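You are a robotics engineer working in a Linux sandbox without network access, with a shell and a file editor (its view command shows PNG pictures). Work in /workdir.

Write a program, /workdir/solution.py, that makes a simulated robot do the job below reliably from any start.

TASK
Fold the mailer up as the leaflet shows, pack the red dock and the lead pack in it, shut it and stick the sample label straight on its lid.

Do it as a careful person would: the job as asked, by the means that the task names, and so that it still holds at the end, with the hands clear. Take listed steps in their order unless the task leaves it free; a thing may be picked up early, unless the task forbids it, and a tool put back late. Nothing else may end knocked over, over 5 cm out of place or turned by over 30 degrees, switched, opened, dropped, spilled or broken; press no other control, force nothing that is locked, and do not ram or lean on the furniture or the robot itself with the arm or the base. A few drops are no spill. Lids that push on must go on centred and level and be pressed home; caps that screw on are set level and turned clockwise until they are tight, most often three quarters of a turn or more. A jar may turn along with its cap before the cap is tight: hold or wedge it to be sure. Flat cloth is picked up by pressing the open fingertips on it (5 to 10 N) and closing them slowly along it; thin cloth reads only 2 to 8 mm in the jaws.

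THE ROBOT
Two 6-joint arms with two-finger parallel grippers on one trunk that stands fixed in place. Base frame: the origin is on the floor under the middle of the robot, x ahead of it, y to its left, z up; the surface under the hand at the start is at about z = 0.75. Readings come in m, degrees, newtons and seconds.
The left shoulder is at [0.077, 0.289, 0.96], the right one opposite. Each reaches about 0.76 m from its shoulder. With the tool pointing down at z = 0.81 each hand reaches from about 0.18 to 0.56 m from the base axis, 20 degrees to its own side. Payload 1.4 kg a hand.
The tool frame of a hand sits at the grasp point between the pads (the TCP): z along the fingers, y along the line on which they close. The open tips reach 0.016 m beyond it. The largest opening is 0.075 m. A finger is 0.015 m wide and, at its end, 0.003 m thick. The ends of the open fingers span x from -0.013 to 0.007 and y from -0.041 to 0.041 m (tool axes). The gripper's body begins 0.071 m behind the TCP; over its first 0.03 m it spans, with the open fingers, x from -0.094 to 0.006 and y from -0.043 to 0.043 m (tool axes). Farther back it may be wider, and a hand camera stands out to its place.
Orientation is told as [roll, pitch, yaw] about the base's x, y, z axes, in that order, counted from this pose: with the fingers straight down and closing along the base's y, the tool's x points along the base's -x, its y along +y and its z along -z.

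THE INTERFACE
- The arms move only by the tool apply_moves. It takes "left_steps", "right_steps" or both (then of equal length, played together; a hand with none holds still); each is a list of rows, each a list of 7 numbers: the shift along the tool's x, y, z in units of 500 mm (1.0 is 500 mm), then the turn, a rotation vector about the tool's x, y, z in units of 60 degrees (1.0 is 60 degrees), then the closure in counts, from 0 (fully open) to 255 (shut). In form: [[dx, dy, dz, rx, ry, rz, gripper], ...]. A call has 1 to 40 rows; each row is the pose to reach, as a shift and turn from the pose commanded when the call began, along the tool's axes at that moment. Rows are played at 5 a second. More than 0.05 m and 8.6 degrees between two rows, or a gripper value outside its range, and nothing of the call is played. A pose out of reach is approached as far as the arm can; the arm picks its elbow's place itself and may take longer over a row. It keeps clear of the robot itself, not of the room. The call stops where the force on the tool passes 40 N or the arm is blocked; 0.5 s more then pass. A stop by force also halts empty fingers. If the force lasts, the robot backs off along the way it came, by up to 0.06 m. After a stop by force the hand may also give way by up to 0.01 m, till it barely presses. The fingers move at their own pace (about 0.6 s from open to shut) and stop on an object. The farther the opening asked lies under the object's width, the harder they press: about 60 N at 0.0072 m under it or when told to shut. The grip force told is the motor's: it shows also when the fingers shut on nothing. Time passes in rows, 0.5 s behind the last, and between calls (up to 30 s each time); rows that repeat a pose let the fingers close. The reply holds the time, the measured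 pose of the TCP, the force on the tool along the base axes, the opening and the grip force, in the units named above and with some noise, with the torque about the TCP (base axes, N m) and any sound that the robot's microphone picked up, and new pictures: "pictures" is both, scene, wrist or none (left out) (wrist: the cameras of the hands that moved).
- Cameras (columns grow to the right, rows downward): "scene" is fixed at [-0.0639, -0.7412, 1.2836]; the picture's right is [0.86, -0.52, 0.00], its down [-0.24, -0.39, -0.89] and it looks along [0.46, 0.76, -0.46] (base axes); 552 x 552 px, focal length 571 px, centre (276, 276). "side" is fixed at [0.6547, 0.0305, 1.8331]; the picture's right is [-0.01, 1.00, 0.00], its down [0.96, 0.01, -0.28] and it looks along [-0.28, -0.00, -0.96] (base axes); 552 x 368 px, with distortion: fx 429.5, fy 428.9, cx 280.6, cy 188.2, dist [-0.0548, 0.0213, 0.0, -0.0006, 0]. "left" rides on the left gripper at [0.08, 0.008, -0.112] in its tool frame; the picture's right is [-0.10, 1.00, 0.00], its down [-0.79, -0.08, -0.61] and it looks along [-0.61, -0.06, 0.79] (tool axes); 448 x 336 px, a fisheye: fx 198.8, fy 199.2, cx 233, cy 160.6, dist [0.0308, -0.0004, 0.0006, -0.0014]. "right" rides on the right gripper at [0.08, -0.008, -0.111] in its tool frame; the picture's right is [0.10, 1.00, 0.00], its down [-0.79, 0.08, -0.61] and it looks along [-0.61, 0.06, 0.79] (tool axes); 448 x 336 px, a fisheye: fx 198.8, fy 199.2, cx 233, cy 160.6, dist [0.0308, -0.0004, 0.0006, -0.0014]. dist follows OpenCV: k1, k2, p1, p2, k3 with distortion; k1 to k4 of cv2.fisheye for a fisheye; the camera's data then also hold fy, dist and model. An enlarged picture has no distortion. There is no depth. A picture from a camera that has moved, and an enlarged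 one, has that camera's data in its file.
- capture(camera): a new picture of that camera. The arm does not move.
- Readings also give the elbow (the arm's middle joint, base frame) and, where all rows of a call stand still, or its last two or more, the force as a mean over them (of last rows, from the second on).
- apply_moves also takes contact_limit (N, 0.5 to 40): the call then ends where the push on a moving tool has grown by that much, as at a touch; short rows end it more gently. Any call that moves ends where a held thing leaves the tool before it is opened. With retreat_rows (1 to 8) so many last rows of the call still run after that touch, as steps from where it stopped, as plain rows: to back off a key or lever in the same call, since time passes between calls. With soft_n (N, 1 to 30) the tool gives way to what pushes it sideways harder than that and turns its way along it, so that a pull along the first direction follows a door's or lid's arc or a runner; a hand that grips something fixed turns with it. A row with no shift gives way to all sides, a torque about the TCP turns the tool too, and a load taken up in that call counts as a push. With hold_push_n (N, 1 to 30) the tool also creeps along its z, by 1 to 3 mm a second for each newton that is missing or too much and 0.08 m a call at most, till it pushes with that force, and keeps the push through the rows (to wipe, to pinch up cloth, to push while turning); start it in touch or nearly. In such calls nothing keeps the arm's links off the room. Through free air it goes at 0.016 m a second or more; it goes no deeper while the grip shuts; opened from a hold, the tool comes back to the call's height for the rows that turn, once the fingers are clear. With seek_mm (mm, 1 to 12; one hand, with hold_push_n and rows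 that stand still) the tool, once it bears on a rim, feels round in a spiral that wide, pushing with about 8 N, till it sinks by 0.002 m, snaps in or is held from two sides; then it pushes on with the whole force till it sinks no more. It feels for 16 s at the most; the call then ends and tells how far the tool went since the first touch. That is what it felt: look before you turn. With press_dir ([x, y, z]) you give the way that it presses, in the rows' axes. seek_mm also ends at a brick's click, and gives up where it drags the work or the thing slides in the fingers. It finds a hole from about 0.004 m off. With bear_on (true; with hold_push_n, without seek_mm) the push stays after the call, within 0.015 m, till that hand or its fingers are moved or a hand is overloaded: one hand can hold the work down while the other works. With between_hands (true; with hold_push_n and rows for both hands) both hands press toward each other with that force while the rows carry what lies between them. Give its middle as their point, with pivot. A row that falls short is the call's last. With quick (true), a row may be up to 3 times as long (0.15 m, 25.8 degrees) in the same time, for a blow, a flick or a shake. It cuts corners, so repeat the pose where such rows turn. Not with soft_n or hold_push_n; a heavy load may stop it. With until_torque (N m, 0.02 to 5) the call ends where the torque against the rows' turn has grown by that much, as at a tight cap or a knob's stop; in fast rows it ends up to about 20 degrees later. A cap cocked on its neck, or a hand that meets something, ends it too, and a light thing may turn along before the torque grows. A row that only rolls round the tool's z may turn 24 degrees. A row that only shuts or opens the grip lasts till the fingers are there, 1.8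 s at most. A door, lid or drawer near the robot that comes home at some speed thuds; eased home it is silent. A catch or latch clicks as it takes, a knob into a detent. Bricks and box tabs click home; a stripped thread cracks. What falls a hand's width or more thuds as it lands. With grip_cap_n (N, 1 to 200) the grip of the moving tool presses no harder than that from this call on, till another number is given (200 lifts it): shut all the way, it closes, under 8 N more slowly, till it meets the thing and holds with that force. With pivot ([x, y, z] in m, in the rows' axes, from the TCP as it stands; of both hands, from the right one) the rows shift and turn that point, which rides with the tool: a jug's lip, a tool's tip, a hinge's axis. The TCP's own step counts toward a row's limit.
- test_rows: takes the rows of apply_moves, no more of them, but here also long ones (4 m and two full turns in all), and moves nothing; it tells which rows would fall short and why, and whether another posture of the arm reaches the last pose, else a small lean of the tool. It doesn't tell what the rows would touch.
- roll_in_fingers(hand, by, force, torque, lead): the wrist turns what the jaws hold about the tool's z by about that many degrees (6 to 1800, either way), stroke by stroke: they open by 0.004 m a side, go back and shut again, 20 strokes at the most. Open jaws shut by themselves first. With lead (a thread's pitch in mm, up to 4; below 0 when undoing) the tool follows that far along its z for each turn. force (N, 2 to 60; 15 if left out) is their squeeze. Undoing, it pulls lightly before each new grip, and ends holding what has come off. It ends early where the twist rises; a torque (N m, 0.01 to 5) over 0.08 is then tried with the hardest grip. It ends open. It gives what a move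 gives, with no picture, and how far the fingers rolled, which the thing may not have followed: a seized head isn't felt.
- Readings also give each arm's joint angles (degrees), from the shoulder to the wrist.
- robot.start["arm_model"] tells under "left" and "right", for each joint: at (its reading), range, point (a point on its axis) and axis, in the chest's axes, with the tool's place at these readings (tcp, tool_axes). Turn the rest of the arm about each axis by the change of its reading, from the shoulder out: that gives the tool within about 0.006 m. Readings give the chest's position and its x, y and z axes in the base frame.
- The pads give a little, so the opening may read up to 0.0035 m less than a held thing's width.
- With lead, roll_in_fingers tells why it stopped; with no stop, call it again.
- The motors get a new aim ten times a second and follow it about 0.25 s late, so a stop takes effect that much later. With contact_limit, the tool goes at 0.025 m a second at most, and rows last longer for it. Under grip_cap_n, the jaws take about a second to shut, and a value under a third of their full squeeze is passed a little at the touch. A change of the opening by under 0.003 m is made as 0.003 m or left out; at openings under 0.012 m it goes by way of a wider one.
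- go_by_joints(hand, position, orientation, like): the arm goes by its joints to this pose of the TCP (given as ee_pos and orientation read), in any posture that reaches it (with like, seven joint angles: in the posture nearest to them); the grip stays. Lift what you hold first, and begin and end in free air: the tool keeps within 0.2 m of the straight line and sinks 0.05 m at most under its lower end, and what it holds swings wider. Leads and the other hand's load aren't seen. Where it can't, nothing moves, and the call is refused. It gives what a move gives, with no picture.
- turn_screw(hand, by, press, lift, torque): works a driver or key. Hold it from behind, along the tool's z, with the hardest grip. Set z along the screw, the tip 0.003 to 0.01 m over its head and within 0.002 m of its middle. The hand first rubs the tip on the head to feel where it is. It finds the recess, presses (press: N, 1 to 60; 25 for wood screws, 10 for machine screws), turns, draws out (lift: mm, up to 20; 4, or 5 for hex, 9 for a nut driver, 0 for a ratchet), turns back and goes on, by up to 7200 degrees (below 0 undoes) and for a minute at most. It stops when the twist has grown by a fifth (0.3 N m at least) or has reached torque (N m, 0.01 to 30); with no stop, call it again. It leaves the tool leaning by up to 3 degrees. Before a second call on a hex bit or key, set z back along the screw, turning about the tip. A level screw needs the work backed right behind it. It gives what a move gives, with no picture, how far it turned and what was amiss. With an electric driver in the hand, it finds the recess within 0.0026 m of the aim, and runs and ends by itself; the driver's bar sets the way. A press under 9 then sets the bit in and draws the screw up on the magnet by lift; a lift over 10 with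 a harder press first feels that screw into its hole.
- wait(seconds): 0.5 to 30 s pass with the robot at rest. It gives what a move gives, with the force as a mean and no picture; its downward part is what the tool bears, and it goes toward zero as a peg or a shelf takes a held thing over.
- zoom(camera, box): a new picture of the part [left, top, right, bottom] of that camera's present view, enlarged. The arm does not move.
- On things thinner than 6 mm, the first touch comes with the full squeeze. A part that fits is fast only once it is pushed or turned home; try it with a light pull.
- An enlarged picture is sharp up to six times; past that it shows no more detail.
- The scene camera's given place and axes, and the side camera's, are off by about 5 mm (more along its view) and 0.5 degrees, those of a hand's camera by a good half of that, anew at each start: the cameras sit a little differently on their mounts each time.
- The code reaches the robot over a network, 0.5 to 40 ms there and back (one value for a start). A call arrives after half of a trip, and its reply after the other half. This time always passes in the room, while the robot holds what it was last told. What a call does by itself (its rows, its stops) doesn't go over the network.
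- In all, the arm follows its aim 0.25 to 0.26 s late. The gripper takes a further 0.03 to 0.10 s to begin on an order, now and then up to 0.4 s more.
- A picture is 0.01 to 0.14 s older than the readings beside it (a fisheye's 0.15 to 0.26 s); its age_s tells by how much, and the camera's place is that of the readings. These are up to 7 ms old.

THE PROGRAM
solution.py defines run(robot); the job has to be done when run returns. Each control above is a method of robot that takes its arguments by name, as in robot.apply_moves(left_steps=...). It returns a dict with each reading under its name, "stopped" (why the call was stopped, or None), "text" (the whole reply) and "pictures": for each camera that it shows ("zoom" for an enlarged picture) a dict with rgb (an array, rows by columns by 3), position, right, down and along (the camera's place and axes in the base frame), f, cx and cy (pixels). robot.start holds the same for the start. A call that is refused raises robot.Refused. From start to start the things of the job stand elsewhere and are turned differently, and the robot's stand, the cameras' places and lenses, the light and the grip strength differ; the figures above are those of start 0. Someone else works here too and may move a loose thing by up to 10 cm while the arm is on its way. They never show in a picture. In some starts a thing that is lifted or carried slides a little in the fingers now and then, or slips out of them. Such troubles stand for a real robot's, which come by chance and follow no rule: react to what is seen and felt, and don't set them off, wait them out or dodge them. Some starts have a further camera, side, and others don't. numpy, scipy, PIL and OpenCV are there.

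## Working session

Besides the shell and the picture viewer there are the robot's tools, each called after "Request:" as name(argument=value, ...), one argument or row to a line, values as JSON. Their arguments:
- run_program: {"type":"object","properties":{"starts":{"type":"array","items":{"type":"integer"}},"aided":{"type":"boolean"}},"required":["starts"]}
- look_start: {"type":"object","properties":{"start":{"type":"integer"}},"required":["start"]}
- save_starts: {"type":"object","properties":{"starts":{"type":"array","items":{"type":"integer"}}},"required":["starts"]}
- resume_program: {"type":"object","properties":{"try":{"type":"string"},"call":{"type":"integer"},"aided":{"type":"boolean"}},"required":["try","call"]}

Start 0 reads:
t: 0.0
left_ee_pos: [0.3117, 0.1141, 0.9921]
left_orientation: [-0.6, 0.1, -0.6]
left_contact_force: [-1.0, 0.1, -0.3]
left_torque: [0.03, -0.01, 0.02]
left_gripper_width: 0.075
left_gripper_force: 0.0
left_joint angles: [32.0, 17.0, 0.0, 82.2, 80.6, 89.5, 31.3]
left_elbow: [0.1431, 0.2479, 1.212]
right_ee_pos: [0.3052, -0.1311, 0.9642]
right_orientation: [-0.3, 0.3, 0.9]
right_contact_force: [-0.6, -0.4, 0.3]
right_torque: [-0.02, -0.03, 0.01]
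right_gripper_width: 0.075
right_gripper_force: 0.0
right_joint angles: [30.5, 14.3, 0.0, 92.1, 74.0, 90.1, 29.6]
right_elbow: [0.1329, -0.257, 1.216]
chest position: [0.0, 0.0, 0.96]
chest axes: [[1.0, 0.0001, 0.0], [-0.0001, 1.0, 0.0], [0.0, 0.0, 1.0]]
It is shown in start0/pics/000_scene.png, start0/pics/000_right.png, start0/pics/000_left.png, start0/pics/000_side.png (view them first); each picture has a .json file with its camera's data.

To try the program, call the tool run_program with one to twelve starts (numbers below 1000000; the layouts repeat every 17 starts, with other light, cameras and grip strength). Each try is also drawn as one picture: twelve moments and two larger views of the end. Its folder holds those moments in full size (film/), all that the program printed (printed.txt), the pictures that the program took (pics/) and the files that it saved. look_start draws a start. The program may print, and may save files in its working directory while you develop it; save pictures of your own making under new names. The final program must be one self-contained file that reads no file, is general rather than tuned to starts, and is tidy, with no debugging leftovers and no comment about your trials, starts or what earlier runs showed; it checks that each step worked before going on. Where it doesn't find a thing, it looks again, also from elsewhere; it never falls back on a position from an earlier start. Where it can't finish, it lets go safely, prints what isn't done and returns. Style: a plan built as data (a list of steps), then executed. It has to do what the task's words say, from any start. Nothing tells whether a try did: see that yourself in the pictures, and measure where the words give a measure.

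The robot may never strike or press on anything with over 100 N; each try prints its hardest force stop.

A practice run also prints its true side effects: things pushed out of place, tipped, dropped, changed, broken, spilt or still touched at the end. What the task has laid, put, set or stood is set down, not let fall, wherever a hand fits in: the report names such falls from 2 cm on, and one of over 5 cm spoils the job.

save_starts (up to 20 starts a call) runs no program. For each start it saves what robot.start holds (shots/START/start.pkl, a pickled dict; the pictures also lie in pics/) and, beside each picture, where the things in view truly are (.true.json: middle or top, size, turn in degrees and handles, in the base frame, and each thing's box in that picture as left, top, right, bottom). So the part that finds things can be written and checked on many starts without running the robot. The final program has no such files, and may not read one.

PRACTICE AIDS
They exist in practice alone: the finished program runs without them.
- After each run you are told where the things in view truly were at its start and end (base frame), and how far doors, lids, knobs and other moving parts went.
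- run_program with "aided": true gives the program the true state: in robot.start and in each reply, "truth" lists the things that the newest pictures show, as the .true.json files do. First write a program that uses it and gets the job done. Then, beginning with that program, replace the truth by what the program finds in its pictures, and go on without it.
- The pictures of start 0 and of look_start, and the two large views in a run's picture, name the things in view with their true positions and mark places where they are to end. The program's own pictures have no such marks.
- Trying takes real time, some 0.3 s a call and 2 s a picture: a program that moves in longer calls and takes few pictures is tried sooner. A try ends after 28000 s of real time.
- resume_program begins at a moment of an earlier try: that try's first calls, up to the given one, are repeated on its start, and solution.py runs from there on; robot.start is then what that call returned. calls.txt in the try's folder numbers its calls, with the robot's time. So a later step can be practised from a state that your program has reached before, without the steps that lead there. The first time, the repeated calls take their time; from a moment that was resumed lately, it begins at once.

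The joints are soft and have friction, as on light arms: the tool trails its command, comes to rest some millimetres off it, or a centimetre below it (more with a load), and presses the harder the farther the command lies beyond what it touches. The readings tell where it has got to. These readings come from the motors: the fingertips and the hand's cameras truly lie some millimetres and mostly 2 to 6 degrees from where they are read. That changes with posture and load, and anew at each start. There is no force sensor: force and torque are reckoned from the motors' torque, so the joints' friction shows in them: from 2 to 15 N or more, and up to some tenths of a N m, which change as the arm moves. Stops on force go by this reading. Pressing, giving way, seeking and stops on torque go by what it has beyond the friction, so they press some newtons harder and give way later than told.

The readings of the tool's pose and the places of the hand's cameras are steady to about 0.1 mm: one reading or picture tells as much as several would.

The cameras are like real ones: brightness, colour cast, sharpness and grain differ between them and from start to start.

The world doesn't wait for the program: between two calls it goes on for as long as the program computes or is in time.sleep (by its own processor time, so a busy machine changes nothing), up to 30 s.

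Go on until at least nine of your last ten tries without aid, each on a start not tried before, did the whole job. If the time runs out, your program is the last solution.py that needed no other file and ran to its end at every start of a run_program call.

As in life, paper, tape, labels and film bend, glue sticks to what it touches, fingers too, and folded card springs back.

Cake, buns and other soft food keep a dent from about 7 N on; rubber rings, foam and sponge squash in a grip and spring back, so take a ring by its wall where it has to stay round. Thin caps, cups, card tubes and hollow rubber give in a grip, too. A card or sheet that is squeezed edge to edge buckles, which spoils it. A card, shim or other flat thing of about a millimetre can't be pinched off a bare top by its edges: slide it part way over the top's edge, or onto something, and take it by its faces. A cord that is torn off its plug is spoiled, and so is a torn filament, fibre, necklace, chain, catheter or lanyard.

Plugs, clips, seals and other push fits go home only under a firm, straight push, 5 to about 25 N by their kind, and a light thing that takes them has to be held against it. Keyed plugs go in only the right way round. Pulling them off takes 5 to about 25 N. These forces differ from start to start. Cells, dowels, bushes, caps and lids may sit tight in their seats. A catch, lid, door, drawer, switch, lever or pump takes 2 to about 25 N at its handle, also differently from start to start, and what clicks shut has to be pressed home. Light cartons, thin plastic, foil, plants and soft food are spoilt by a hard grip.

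```bash
cd /workdir; ls -laR . | head -50; cat start0/pics/*.json; nproc; free -g; python3 -V
```

```text
.:
total 16
drwxr-xr-x  4 agent agent 4096 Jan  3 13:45 .
drwxr-xr-x 22 root  root  4096 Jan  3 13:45 ..
drwxr-xr-x  2 agent agent 4096 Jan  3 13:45 pics
drwxr-xr-x  3 agent agent 4096 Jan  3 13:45 start0

./pics:
total 8
drwxr-xr-x 2 agent agent 4096 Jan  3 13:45 .
drwxr-xr-x 4 agent agent 4096 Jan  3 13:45 ..

./start0:
total 12
drwxr-xr-x 3 agent agent 4096 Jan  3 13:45 .
drwxr-xr-x 4 agent agent 4096 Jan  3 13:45 ..
drwxr-xr-x 2 agent agent 4096 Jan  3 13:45 pics

./start0/pics:
total 1116
drwxr-xr-x 2 agent agent   4096 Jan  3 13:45 .
drwxr-xr-x 3 agent agent   4096 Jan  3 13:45 ..
-rw-r--r-- 1 agent agent    276 Jan  1  1970 000_left.json
-rw-r--r-- 1 agent agent 210872 Jan  1  1970 000_left.png
-rw-r--r-- 1 agent agent    275 Jan  1  1970 000_right.json
-rw-r--r-- 1 agent agent 214899 Jan  1  1970 000_right.png
-rw-r--r-- 1 agent agent    200 Jan  1  1970 000_scene.json
-rw-r--r-- 1 agent agent 411595 Jan  1  1970 000_scene.png
-rw-r--r-- 1 agent agent    273 Jan  1  1970 000_side.json
-rw-r--r-- 1 agent agent 272460 Jan  1  1970 000_side.png
{"position": [0.2311, 0.1243, 1.1038], "right": [0.1077, 0.9942, -0.0112], "down": [0.7879, -0.0785, 0.6108], "along": [0.6063, -0.0746, -0.7917], "f": 198.8, "cx": 233.0, "cy": 160.6, "fy": 199.2, "dist": [0.0308, -0.0004, 0.0006, -0.0014], "model": "fisheye", "age_s": 0.16}{"position": [0.2263, -0.1415, 1.0771], "right": [-0.1136, 0.9935, -0.0061], "down": [0.7888, 0.094, 0.6073], "along": [0.604, 0.0643, -0.7944], "f": 198.8, "cx": 233.0, "cy": 160.6, "fy": 199.2, "dist": [0.0308, -0.0004, 0.0006, -0.0014], "model": "fisheye", "age_s": 0.222}{"position": [-0.0639, -0.7412, 1.2836], "right": [0.8559, -0.5171, 0.0], "down":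 [-0.2359, -0.3905, -0.8898], "along": [0.4601, 0.7616, -0.4563], "f": 570.7, "cx": 276.0, "cy": 276.0, "age_s": 0.026}{"position": [0.6547, 0.0305, 1.8331], "right": [-0.012, 0.9999, 0.0], "down": [0.9593, 0.0115, -0.2823], "along": [-0.2823, -0.0034, -0.9593], "f": 429.5, "cx": 280.6, "cy": 188.2, "fy": 428.9, "dist": [-0.0548, 0.0213, 0.0, -0.0006, 0], "model": "radial", "age_s": 0.019}2
               total        used        free      shared  buff/cache   available
Mem:               3           0           3           0           0           3
Swap:              0           0           0
Python 3.13.15
```

View /workdir/start0/pics/000_scene.png

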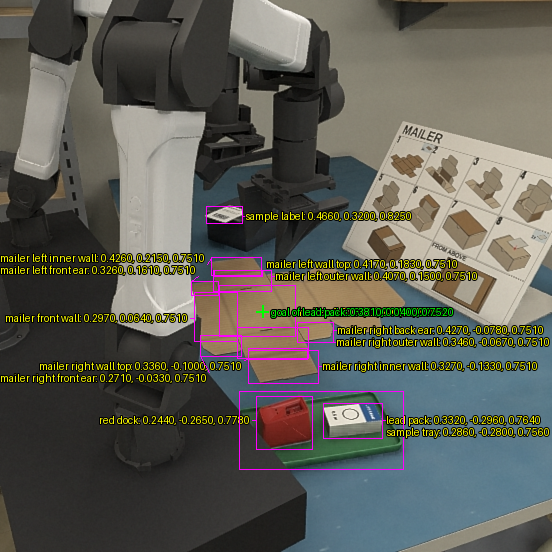

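View /workdir/start0/pics/000_side.png

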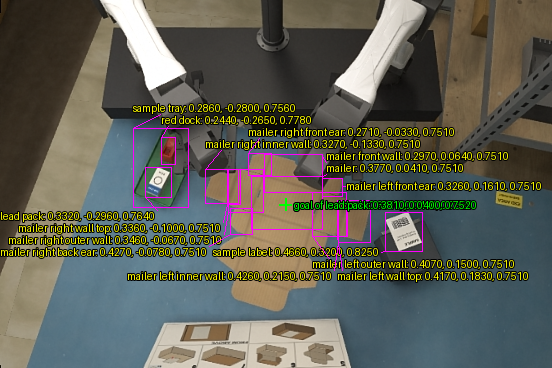

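View /workdir/start0/pics/000_left.png

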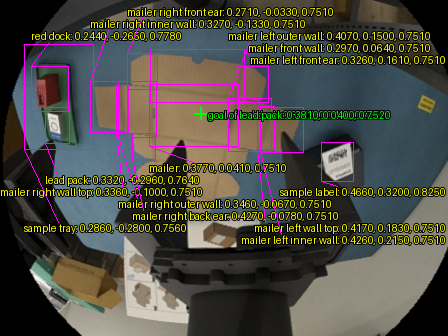

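View /workdir/start0/pics/000_right.png

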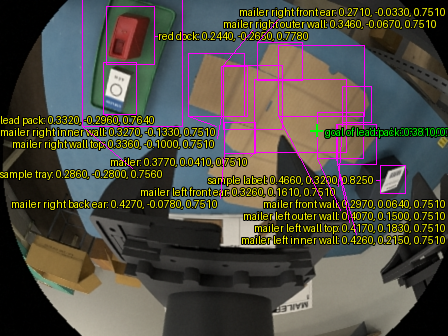

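Request:
save_starts(
  starts=[0,1,2,3,4,5,6,7,8,9,10,11,12,13,14,15,16],
)

```text
shots/0: start.pkl, pics/000_scene.true.json, pics/000_right.true.json, pics/000_left.true.json, pics/000_side.true.json
shots/1: start.pkl, pics/000_scene.true.json, pics/000_right.true.json, pics/000_left.true.json, pics/000_side.true.json
shots/2: start.pkl, pics/000_scene.true.json, pics/000_right.true.json, pics/000_left.true.json, pics/000_side.true.json
shots/3: start.pkl, pics/000_scene.true.json, pics/000_right.true.json, pics/000_left.true.json, pics/000_side.true.json
shots/4: start.pkl, pics/000_scene.true.json, pics/000_right.true.json, pics/000_left.true.json, pics/000_side.true.json
shots/5: start.pkl, pics/000_scene.true.json, pics/000_right.true.json, pics/000_left.true.json, pics/000_side.true.json
shots/6: start.pkl, pics/000_scene.true.json, pics/000_right.true.json, pics/000_left.true.json, pics/000_side.true.json
shots/7: start.pkl, pics/000_scene.true.json, pics/000_right.true.json, pics/000_left.true.json, pics/000_side.true.json
shots/8: start.pkl, pics/000_scene.true.json, pics/000_right.true.json, pics/000_left.true.json, pics/000_side.true.json
shots/9: start.pkl, pics/000_scene.true.json, pics/000_right.true.json, pics/000_left.true.json, pics/000_side.true.json
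shots/10: start.pkl, pics/000_scene.true.json, pics/000_right.true.json, pics/000_left.true.json, pics/000_side.true.json
shots/11: start.pkl, pics/000_scene.true.json, pics/000_right.true.json, pics/000_left.true.json, pics/000_side.true.json
shots/12: start.pkl, pics/000_scene.true.json, pics/000_right.true.json, pics/000_left.true.json, pics/000_side.true.json
shots/13: start.pkl, pics/000_scene.true.json, pics/000_right.true.json, pics/000_left.true.json, pics/000_side.true.json
shots/14: start.pkl, pics/000_scene.true.json, pics/000_right.true.json, pics/000_left.true.json, pics/000_side.true.json
shots/15: start.pkl, pics/000_scene.true.json, pics/000_right.true.json, pics/000_left.true.json, pics/000_side.true.json
shots/16: start.pkl, pics/000_scene.true.json, pics/000_right.true.json, pics/000_left.true.json, pics/000_side.true.json
```

```bash
cd /workdir; cat > solution.py <<'EOF'
import numpy as np
from PIL import Image
def run(robot):
    print(robot.start.keys())
    print(robot.start['text'])
    print(robot.start['arm_model'])
    print([m for m in dir(robot) if not m.startswith('_')])
    for b in ([340,110,552,322],[385,125,475,215],[462,140,552,230],[360,180,450,270],[440,195,530,285],[350,225,510,322],[180,235,420,395],[190,190,270,270],[230,370,410,480]):
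        r=robot.zoom(camera='scene',box=b)
        print(r['text'], r['pictures']['zoom']['rgb'].shape)
    r=robot.zoom(camera='side',box=[190,140,390,330])
    r=robot.zoom(camera='side',box=[370,190,450,270])
EOF
```

```text
(no output)
```

Request:
run_program(
  starts=[0],
  aided=true,
)

```text
start 0: the program ran to its end; ended at 1 s after 11 calls; force stops 0; side effects: none; picture: runs/002_start0/film.png
truly, at the start (base frame, m): mailer middle [0.377, 0.041, 0.751], turned -106.0 degrees; red dock middle [0.244, -0.265, 0.778], turned -106.0 degrees; mailer inside top [0.381, 0.04, 0.752], turned -106.0 degrees; lead pack middle [0.332, -0.296, 0.764], turned -112.0 degrees; sample label middle [0.466, 0.32, 0.825], turned -70.0 degrees; mailer right inner wall middle [0.327, -0.133, 0.751], turned to -0.0 degrees (shut 90.0, open 0.0); mailer right wall top middle [0.336, -0.1, 0.751], turned to -0.0 degrees (shut 90.0, open 0.0); mailer right outer wall middle [0.346, -0.067, 0.751], turned to -0.0 degrees (shut 90.0, open 0.0); mailer right front ear middle [0.271, -0.033, 0.751], turned to -0.0 degrees (shut 90.0, open 0.0); mailer left front ear middle [0.326, 0.161, 0.751], turned to -0.0 degrees (shut 90.0, open 0.0); mailer front wall middle [0.297, 0.064, 0.751], turned to 0.0 degrees (shut 90.0, open 0.0); mailer right back ear middle [0.427, -0.078, 0.751], turned to 0.0 degrees (shut 90.0, open 0.0); mailer left outer wall middle [0.407, 0.15, 0.751], turned to -0.0 degrees (shut 90.0, open 0.0); sample tray middle [0.286, -0.28, 0.756], turned -109.0 degrees; mailer left wall top middle [0.417, 0.183, 0.751], turned to -0.0 degrees (shut 90.0, open 0.0); mailer left inner wall middle [0.426, 0.215, 0.751], turned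 to -0.0 degrees (shut 90.0, open 0.0)
truly, at the end (base frame, m): mailer middle [0.377, 0.041, 0.751], turned -106.0 degrees; red dock middle [0.244, -0.265, 0.778], turned -106.0 degrees; mailer inside top [0.381, 0.04, 0.752], turned -106.0 degrees; lead pack middle [0.332, -0.296, 0.764], turned -112.0 degrees; sample label middle [0.466, 0.32, 0.825], turned -70.0 degrees; mailer right inner wall middle [0.327, -0.133, 0.751], turned to -0.0 degrees (shut 90.0, open 0.0); mailer right wall top middle [0.336, -0.1, 0.751], turned to -0.0 degrees (shut 90.0, open 0.0); mailer right outer wall middle [0.346, -0.067, 0.751], turned to -0.0 degrees (shut 90.0, open 0.0); mailer right front ear middle [0.271, -0.033, 0.751], turned to -0.0 degrees (shut 90.0, open 0.0); mailer left front ear middle [0.326, 0.161, 0.751], turned to -0.0 degrees (shut 90.0, open 0.0); mailer front wall middle [0.297, 0.064, 0.751], turned to 0.0 degrees (shut 90.0, open 0.0); mailer right back ear middle [0.427, -0.078, 0.751], turned to 0.0 degrees (shut 90.0, open 0.0); mailer left outer wall middle [0.407, 0.15, 0.751], turned to -0.0 degrees (shut 90.0, open 0.0); sample tray middle [0.286, -0.28, 0.756], turned -109.0 degrees; mailer left wall top middle [0.417, 0.183, 0.751], turned to -0.0 degrees (shut 90.0, open 0.0); mailer left inner wall middle [0.426, 0.215, 0.751], turned to -0.0 degrees (shut 90.0, open 0.0)
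truly, parts that move: mailer right inner wall turns from 90 (shut) to 0 (open) degrees: -0 at the start, -0 to -0 on the way, -0 at the end; mailer right wall top turns from 90 (shut) to 0 (open) degrees: -0 at the start, -0 to -0 on the way, -0 at the end; mailer right outer wall turns from 90 (shut) to 0 (open) degrees: -0 at the start, -0 to -0 on the way, -0 at the end; mailer right front ear turns from 90 (shut) to 0 (open) degrees: -0 at the start, -0 to -0 on the way, -0 at the end; mailer left front ear turns from 90 (shut) to 0 (open) degrees: -0 at the start, -0 to -0 on the way, -0 at the end; mailer front wall turns from 90 (shut) to 0 (open) degrees: 0 at the start, 0 to 0 on the way, 0 at the end; mailer right back ear turns from 90 (shut) to 0 (open) degrees: 0 at the start, 0 to 0 on the way, 0 at the end; mailer left outer wall turns from 90 (shut) to 0 (open) degrees: -0 at the start, -0 to -0 on the way, -0 at the end
oint angles: [32.0, 17.0, 0.0, 82.2, 80.6, 89.5, 31.3]
left_elbow: [0.1431, 0.2479, 1.212]
right_ee_pos: [0.3052, -0.1311, 0.9642]
right_orientation: [-0.3, 0.3, 0.9]
right_contact_force: [-0.6, -0.4, 0.3]
right_torque: [-0.02, -0.03, 0.01]
right_gripper_width: 0.075
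right_gripper_force: 0.0
right_joint angles: [30.5, 14.3, 0.0, 92.1, 74.0, 90.1, 29.6]
right_elbow: [0.1329, -0.257, 1.216]
chest position: [0.0, 0.0, 0.96]
chest axes: [[1.0, 0.0001, 0.0], [-0.0001, 1.0, 0.0], [0.0, 0.0, 1.0]]
{'left': {'at': [31.97, 17.05, 0.0, 82.18, 80.59, 89.46, 31.34], 'range': [[-148.0, 173.0], [-88.0, 118.0], [0.0, 0.0], [2.0, 175.0], [-88.0, 88.0], [2.0, 178.0], [-118.0, 118.0]], 'point': [[0.06, 0.3, -0.0409], [0.077, 0.2894, 0.0], [0.077, 0.2894, 0.0], [0.1426, 0.2484, 0.2524], [0.3559, 0.1153, 0.2723], [0.3896, 0.0942, 0.1984], [0.356, 0.1148, 0.163]], 'axis': [[0.0, 0.0, -1.0], [0.5295, 0.8483, 0.0], [0.0, 0.0, 0.0], [0.5295, 0.8483, 0.0], [0.5295, 0.8483, 0.0], [0.8483, -0.5295, 0.0032], [0.0023, 0.0097, 1.0]], 'slides': [False, False, False, False, False, False, False], 'tcp': [0.3117, 0.114, 0.0321], 'tool_axes': [[-0.9999, 0.0111, 0.0022], [0.0111, 0.9999, -0.0097], [-0.0023, -0.0097, -1.0]]}, 'right': {'at': [30.45, 14.27, 0.0, 92.12, 74.01, 90.14, 29.58], 'range': [[-148.0, 173.0], [-88.0, 118.0], [0.0, 0.0], [2.0, 175.0], [-88.0, 88.0], [2.0, 178.0], [-118.0, 118.0]], 'point': [[0.06, -0.3, -0.0409], [0.0772, -0.2898, 0.0], [0.0772, -0.2898, 0.0], [0.1333, -0.2569, 0.2558], [0.3506, -0.1292, 0.2442], [0.3842, -0.1094, 0.17], [0.3499, -0.1296, 0.1349]], 'axis': [[0.0, 0.0, 1.0], [-0.5068, 0.8621, 0.0], [0.0, 0.0, 0.0], [-0.5068, 0.8621, 0.0], [-0.5068, 0.8621, 0.0], [-0.862, -0.5068, 0.0071], [-0.0049, -0.0057, -1.0]], 'slides': [False, False, False, False, False, False, False], 'tcp': [0.3053, -0.1311, 0.0042], 'tool_axes': [[-0.9999, -0.0152, 0.005], [-0.0152, 0.9999, -0.0056], [-0.0049, -0.0057, -1.0]]}}
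['Refused', 'start']
2.60 times; it has an f, cx and cy of its own (552, 552, 3)
6.13 times; it has an f, cx and cy of its own (552, 552, 3)
6.13 times; it has an f, cx and cy of its own (552, 552, 3)
6.13 times; it has an f, cx and cy of its own (552, 552, 3)
6.13 times; it has an f, cx and cy of its own (552, 552, 3)
3.45 times; it has an f, cx and cy of its own (552, 552, 3)
2.30 times; it has an f, cx and cy of its own (552, 552, 3)
6.90 times; it has an f, cx and cy of its own (552, 552, 3)
3.07 times; it has an f, cx and cy of its own (552, 552, 3)
```

```bash
cd /workdir; ls -R runs/002_start0; cat runs/002_start0/printed.txt | head -20; cat shots/0/pics/000_scene.true.json; echo; cat shots/0/pics/000_side.true.json
```

```text
runs/002_start0:
calls.txt
film
film.png
pics
printed.txt
solution.py

runs/002_start0/film:
00_0s.png
01_0s.png
02_0s.png
03_0s.png
04_0s.png
05_0s.png
06_1s.png
07_1s.png
08_1s.png
09_1s.png
10_1s.png
11_1s.png

runs/002_start0/pics:
000_left.json
000_left.png
000_right.json
000_right.png
000_scene.json
000_scene.png
000_side.json
000_side.png
001_zoom.json
001_zoom.png
002_zoom.json
002_zoom.png
003_zoom.json
003_zoom.png
004_zoom.json
004_zoom.png
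005_zoom.json
005_zoom.png
006_zoom.json
006_zoom.png
007_zoom.json
007_zoom.png
008_zoom.json
008_zoom.png
009_zoom.json
009_zoom.png
010_zoom.json
010_zoom.png
011_zoom.json
011_zoom.png
dict_keys(['stopped', 'text', 't', 'left_ee_pos', 'left_orientation', 'left_contact_force', 'left_torque', 'left_gripper_width', 'left_gripper_force', 'left_joint angles', 'left_elbow', 'right_ee_pos', 'right_orientation', 'right_contact_force', 'right_torque', 'right_gripper_width', 'right_gripper_force', 'right_joint angles', 'right_elbow', 'chest position', 'chest axes', 'truth', 'pictures', 'arm_model'])
t: 0.0
left_ee_pos: [0.3117, 0.1141, 0.9921]
left_orientation: [-0.6, 0.1, -0.6]
left_contact_force: [-1.0, 0.1, -0.3]
left_torque: [0.03, -0.01, 0.02]
left_gripper_width: 0.075
left_gripper_force: 0.0
left_joint angles: [32.0, 17.0, 0.0, 82.2, 80.6, 89.5, 31.3]
left_elbow: [0.1431, 0.2479, 1.212]
right_ee_pos: [0.3052, -0.1311, 0.9642]
right_orientation: [-0.3, 0.3, 0.9]
right_contact_force: [-0.6, -0.4, 0.3]
right_torque: [-0.02, -0.03, 0.01]
right_gripper_width: 0.075
right_gripper_force: 0.0
right_joint angles: [30.5, 14.3, 0.0, 92.1, 74.0, 90.1, 29.6]
right_elbow: [0.1329, -0.257, 1.216]
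chest position: [0.0, 0.0, 0.96]
chest axes: [[1.0, 0.0001, 0.0], [-0.0001, 1.0, 0.0], [0.0, 0.0, 1.0]]
{"time_s": 0.0, "things": [{"name": "mailer", "centre": [0.377, 0.041, 0.751], "size": [0.161, 0.102, 0.002], "yaw": -106.0, "tilt": 0, "foot_top_z": [0.75, 0.752], "box": [219, 285, 295, 336]}, {"name": "red dock", "centre": [0.244, -0.265, 0.778], "size": [0.044, 0.066, 0.048], "yaw": -106.0, "tilt": 0, "foot_top_z": [0.754, 0.802], "box": [256, 396, 312, 449]}, {"name": "mailer inside", "top": [0.381, 0.04, 0.752], "size": [0.122, 0.076], "yaw": -106.0}, {"name": "lead pack", "centre": [0.332, -0.296, 0.764], "size": [0.036, 0.07, 0.02], "yaw": -112.0, "tilt": 0, "foot_top_z": [0.754, 0.774], "box": [323, 403, 382, 438]}, {"name": "sample label", "centre": [0.466, 0.32, 0.825], "size": [0.06, 0.08, 0.0], "yaw": -70.0, "tilt": 0, "foot_top_z": [0.824, 0.826], "box": [206, 206, 242, 223]}, {"name": "mailer right inner wall", "centre": [0.327, -0.133, 0.751], "handles": [[0.321, -0.156, 0.751]], "moves": "turns", "axis": [-0.96, 0.27, 0.0], "pivot": [0.336, -0.102, 0.751], "now": -0.0, "shut_open": [90.0, 0.0], "box": [248, 350, 318, 383]}, {"name": "mailer right wall top", "centre": [0.336, -0.1, 0.751], "moves": "turns", "axis": [-0.96, 0.27, 0.0], "pivot": [0.337, -0.098, 0.751], "now": -0.0, "shut_open": [90.0, 0.0], "box": [248, 348, 307, 359]}, {"name": "mailer right outer wall", "centre": [0.346, -0.067, 0.751], "moves": "turns", "axis": [-0.96, 0.27, 0.0], "pivot": [0.355, -0.036, 0.751], "now": -0.0, "shut_open": [90.0, 0.0], "box": [237, 327, 308, 358]}, {"name": "mailer right front ear", "centre": [0.271, -0.033, 0.751], "handles": [[0.27, -0.05, 0.751]], "moves": "turns", "axis": [-0.96, 0.27, 0.0], "pivot": [0.275, -0.011, 0.751], "now": -0.0, "shut_open":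 [90.0, 0.0], "box": [200, 335, 241, 356]}, {"name": "mailer left front ear", "centre": [0.326, 0.161, 0.751], "handles": [[0.334, 0.176, 0.751]], "moves": "turns", "axis": [0.96, -0.27, 0.0], "pivot": [0.318, 0.14, 0.751], "now": -0.0, "shut_open": [90.0, 0.0], "box": [191, 281, 218, 295]}, {"name": "mailer front wall", "centre": [0.297, 0.064, 0.751], "moves": "turns", "axis": [0.27, 0.96, 0.0], "pivot": [0.328, 0.055, 0.751], "now": 0.0, "shut_open": [90.0, 0.0], "box": [194, 292, 237, 341]}, {"name": "mailer right back ear", "centre": [0.427, -0.078, 0.751], "handles": [[0.419, -0.093, 0.751]], "moves": "turns", "axis": [-0.96, 0.27, 0.0], "pivot": [0.436, -0.057, 0.751], "now": 0.0, "shut_open": [90.0, 0.0], "box": [297, 322, 333, 342]}, {"name": "mailer left outer wall", "centre": [0.407, 0.15, 0.751], "moves": "turns", "axis": [0.96, -0.27, 0.0], "pivot": [0.399, 0.119, 0.751], "now": -0.0, "shut_open": [90.0, 0.0], "box": [213, 270, 271, 291]}, {"name": "sample tray", "centre": [0.286, -0.28, 0.756], "size": [0.11, 0.2, 0.012], "yaw": -109.0, "tilt": 0, "foot_top_z": [0.75, 0.762], "box": [239, 391, 403, 469]}, {"name": "mailer left wall top", "centre": [0.417, 0.183, 0.751], "moves": "turns", "axis": [0.96, -0.27, 0.0], "pivot": [0.416, 0.181, 0.751], "now": -0.0, "shut_open": [90.0, 0.0], "box": [214, 270, 262, 276]}, {"name": "mailer left inner wall", "centre": [0.426, 0.215, 0.751], "handles": [[0.433, 0.239, 0.751]], "moves": "turns", "axis": [0.96, -0.27, 0.0], "pivot": [0.417, 0.185, 0.751], "now": -0.0, "shut_open": [90.0, 0.0], "box": [211, 257, 261, 275]}]}
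{"time_s": 0.0, "things": [{"name": "mailer", "centre": [0.377, 0.041, 0.751], "size": [0.161, 0.102, 0.002], "yaw": -106.0, "tilt": 0, "foot_top_z": [0.75, 0.752], "box": [251, 176, 322, 229]}, {"name": "red dock", "centre": [0.244, -0.265, 0.778], "size": [0.044, 0.066, 0.048], "yaw": -106.0, "tilt": 0, "foot_top_z": [0.754, 0.802], "box": [161, 137, 175, 164]}, {"name": "mailer inside", "top": [0.381, 0.04, 0.752], "size": [0.122, 0.076], "yaw": -106.0}, {"name": "lead pack", "centre": [0.332, -0.296, 0.764], "size": [0.036, 0.07, 0.02], "yaw": -112.0, "tilt": 0, "foot_top_z": [0.754, 0.774], "box": [145, 167, 171, 197]}, {"name": "sample label", "centre": [0.466, 0.32, 0.825], "size": [0.06, 0.08, 0.0], "yaw": -70.0, "tilt": 0, "foot_top_z": [0.824, 0.826], "box": [385, 212, 422, 251]}, {"name": "mailer right inner wall", "centre": [0.327, -0.133, 0.751], "handles": [[0.321, -0.156, 0.751]], "moves": "turns", "axis": [-0.96, 0.27, 0.0], "pivot": [0.336, -0.102, 0.751], "now": -0.0, "shut_open": [90.0, 0.0], "box": [205, 169, 238, 203]}, {"name": "mailer right wall top", "centre": [0.336, -0.1, 0.751], "moves": "turns", "axis": [-0.96, 0.27, 0.0], "pivot": [0.337, -0.098, 0.751], "now": -0.0, "shut_open": [90.0, 0.0], "box": [227, 169, 240, 204]}, {"name": "mailer right outer wall", "centre": [0.346, -0.067, 0.751], "moves": "turns", "axis": [-0.96, 0.27, 0.0], "pivot": [0.355, -0.036, 0.751], "now": -0.0, "shut_open": [90.0, 0.0], "box": [228, 169, 263, 212]}, {"name": "mailer right front ear", "centre": [0.271, -0.033, 0.751], "handles": [[0.27, -0.05, 0.751]], "moves": "turns", "axis": [-0.96, 0.27, 0.0], "pivot": [0.275, -0.011, 0.751], "now": -0.0, "shut_open": [90.0, 0.0], "box": [248, 153, 271, 175]}, {"name": "mailer left front ear", "centre": [0.326, 0.161, 0.751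], "handles": [[0.334, 0.176, 0.751]], "moves": "turns", "axis": [0.96, -0.27, 0.0], "pivot": [0.318, 0.14, 0.751], "now": -0.0, "shut_open": [90.0, 0.0], "box": [322, 178, 342, 196]}, {"name": "mailer front wall", "centre": [0.297, 0.064, 0.751], "moves": "turns", "axis": [0.27, 0.96, 0.0], "pivot": [0.328, 0.055, 0.751], "now": 0.0, "shut_open": [90.0, 0.0], "box": [264, 154, 322, 192]}, {"name": "mailer right back ear", "centre": [0.427, -0.078, 0.751], "handles": [[0.419, -0.093, 0.751]], "moves": "turns", "axis": [-0.96, 0.27, 0.0], "pivot": [0.436, -0.057, 0.751], "now": 0.0, "shut_open": [90.0, 0.0], "box": [230, 208, 252, 234]}, {"name": "mailer left outer wall", "centre": [0.407, 0.15, 0.751], "moves": "turns", "axis": [0.96, -0.27, 0.0], "pivot": [0.399, 0.119, 0.751], "now": -0.0, "shut_open": [90.0, 0.0], "box": [312, 192, 346, 236]}, {"name": "sample tray", "centre": [0.286, -0.28, 0.756], "size": [0.11, 0.2, 0.012], "yaw": -109.0, "tilt": 0, "foot_top_z": [0.75, 0.762], "box": [133, 128, 188, 207]}, {"name": "mailer left wall top", "centre": [0.417, 0.183, 0.751], "moves": "turns", "axis": [0.96, -0.27, 0.0], "pivot": [0.416, 0.181, 0.751], "now": -0.0, "shut_open": [90.0, 0.0], "box": [337, 200, 347, 236]}, {"name": "mailer left inner wall", "centre": [0.426, 0.215, 0.751], "handles": [[0.433, 0.239, 0.751]], "moves": "turns", "axis": [0.96, -0.27, 0.0], "pivot": [0.417, 0.185, 0.751], "now": -0.0, "shut_open": [90.0, 0.0], "box": [338, 200, 370, 242]}]}
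```

View /workdir/runs/002_start0/pics/001_zoom.png

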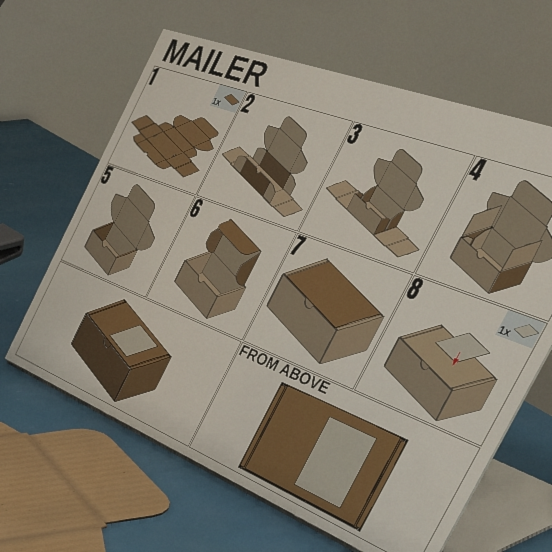

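```bash
cd /workdir; mkdir -p v; cat > mont.py <<'EOF'
import sys
from PIL import Image, ImageDraw
def mont(files,out,cols,scale=1.0,label=True):
    ims=[Image.open(f).convert('RGB') for f in files]
    ims=[i.resize((int(i.width*scale),int(i.height*scale)),Image.LANCZOS) for i in ims]
    w=max(i.width for i in ims);h=max(i.height for i in ims)
    rows=(len(ims)+cols-1)//cols
    M=Image.new('RGB',(w*cols,h*rows))
    d=ImageDraw.Draw(M)
    for k,i in enumerate(ims):
        M.paste(i,((k%cols)*w,(k//cols)*h))
        if label: d.text(((k%cols)*w+3,(k//cols)*h+3),files[k].replace('runs/','').replace('pics/','')[-34:],fill=(255,255,0))
    M.save(out)
if __name__=='__main__':
    mont(sys.argv[4:],sys.argv[1],int(sys.argv[2]),float(sys.argv[3]))
EOF
python3 mont.py v/a.png 2 1.3 runs/002_start0/pics/00[2-5]_zoom.png; python3 mont.py v/b.png 3 1 runs/002_start0/pics/00[6-9]_zoom.png runs/002_start0/pics/01*_zoom.png
```

```text
(no output)
```

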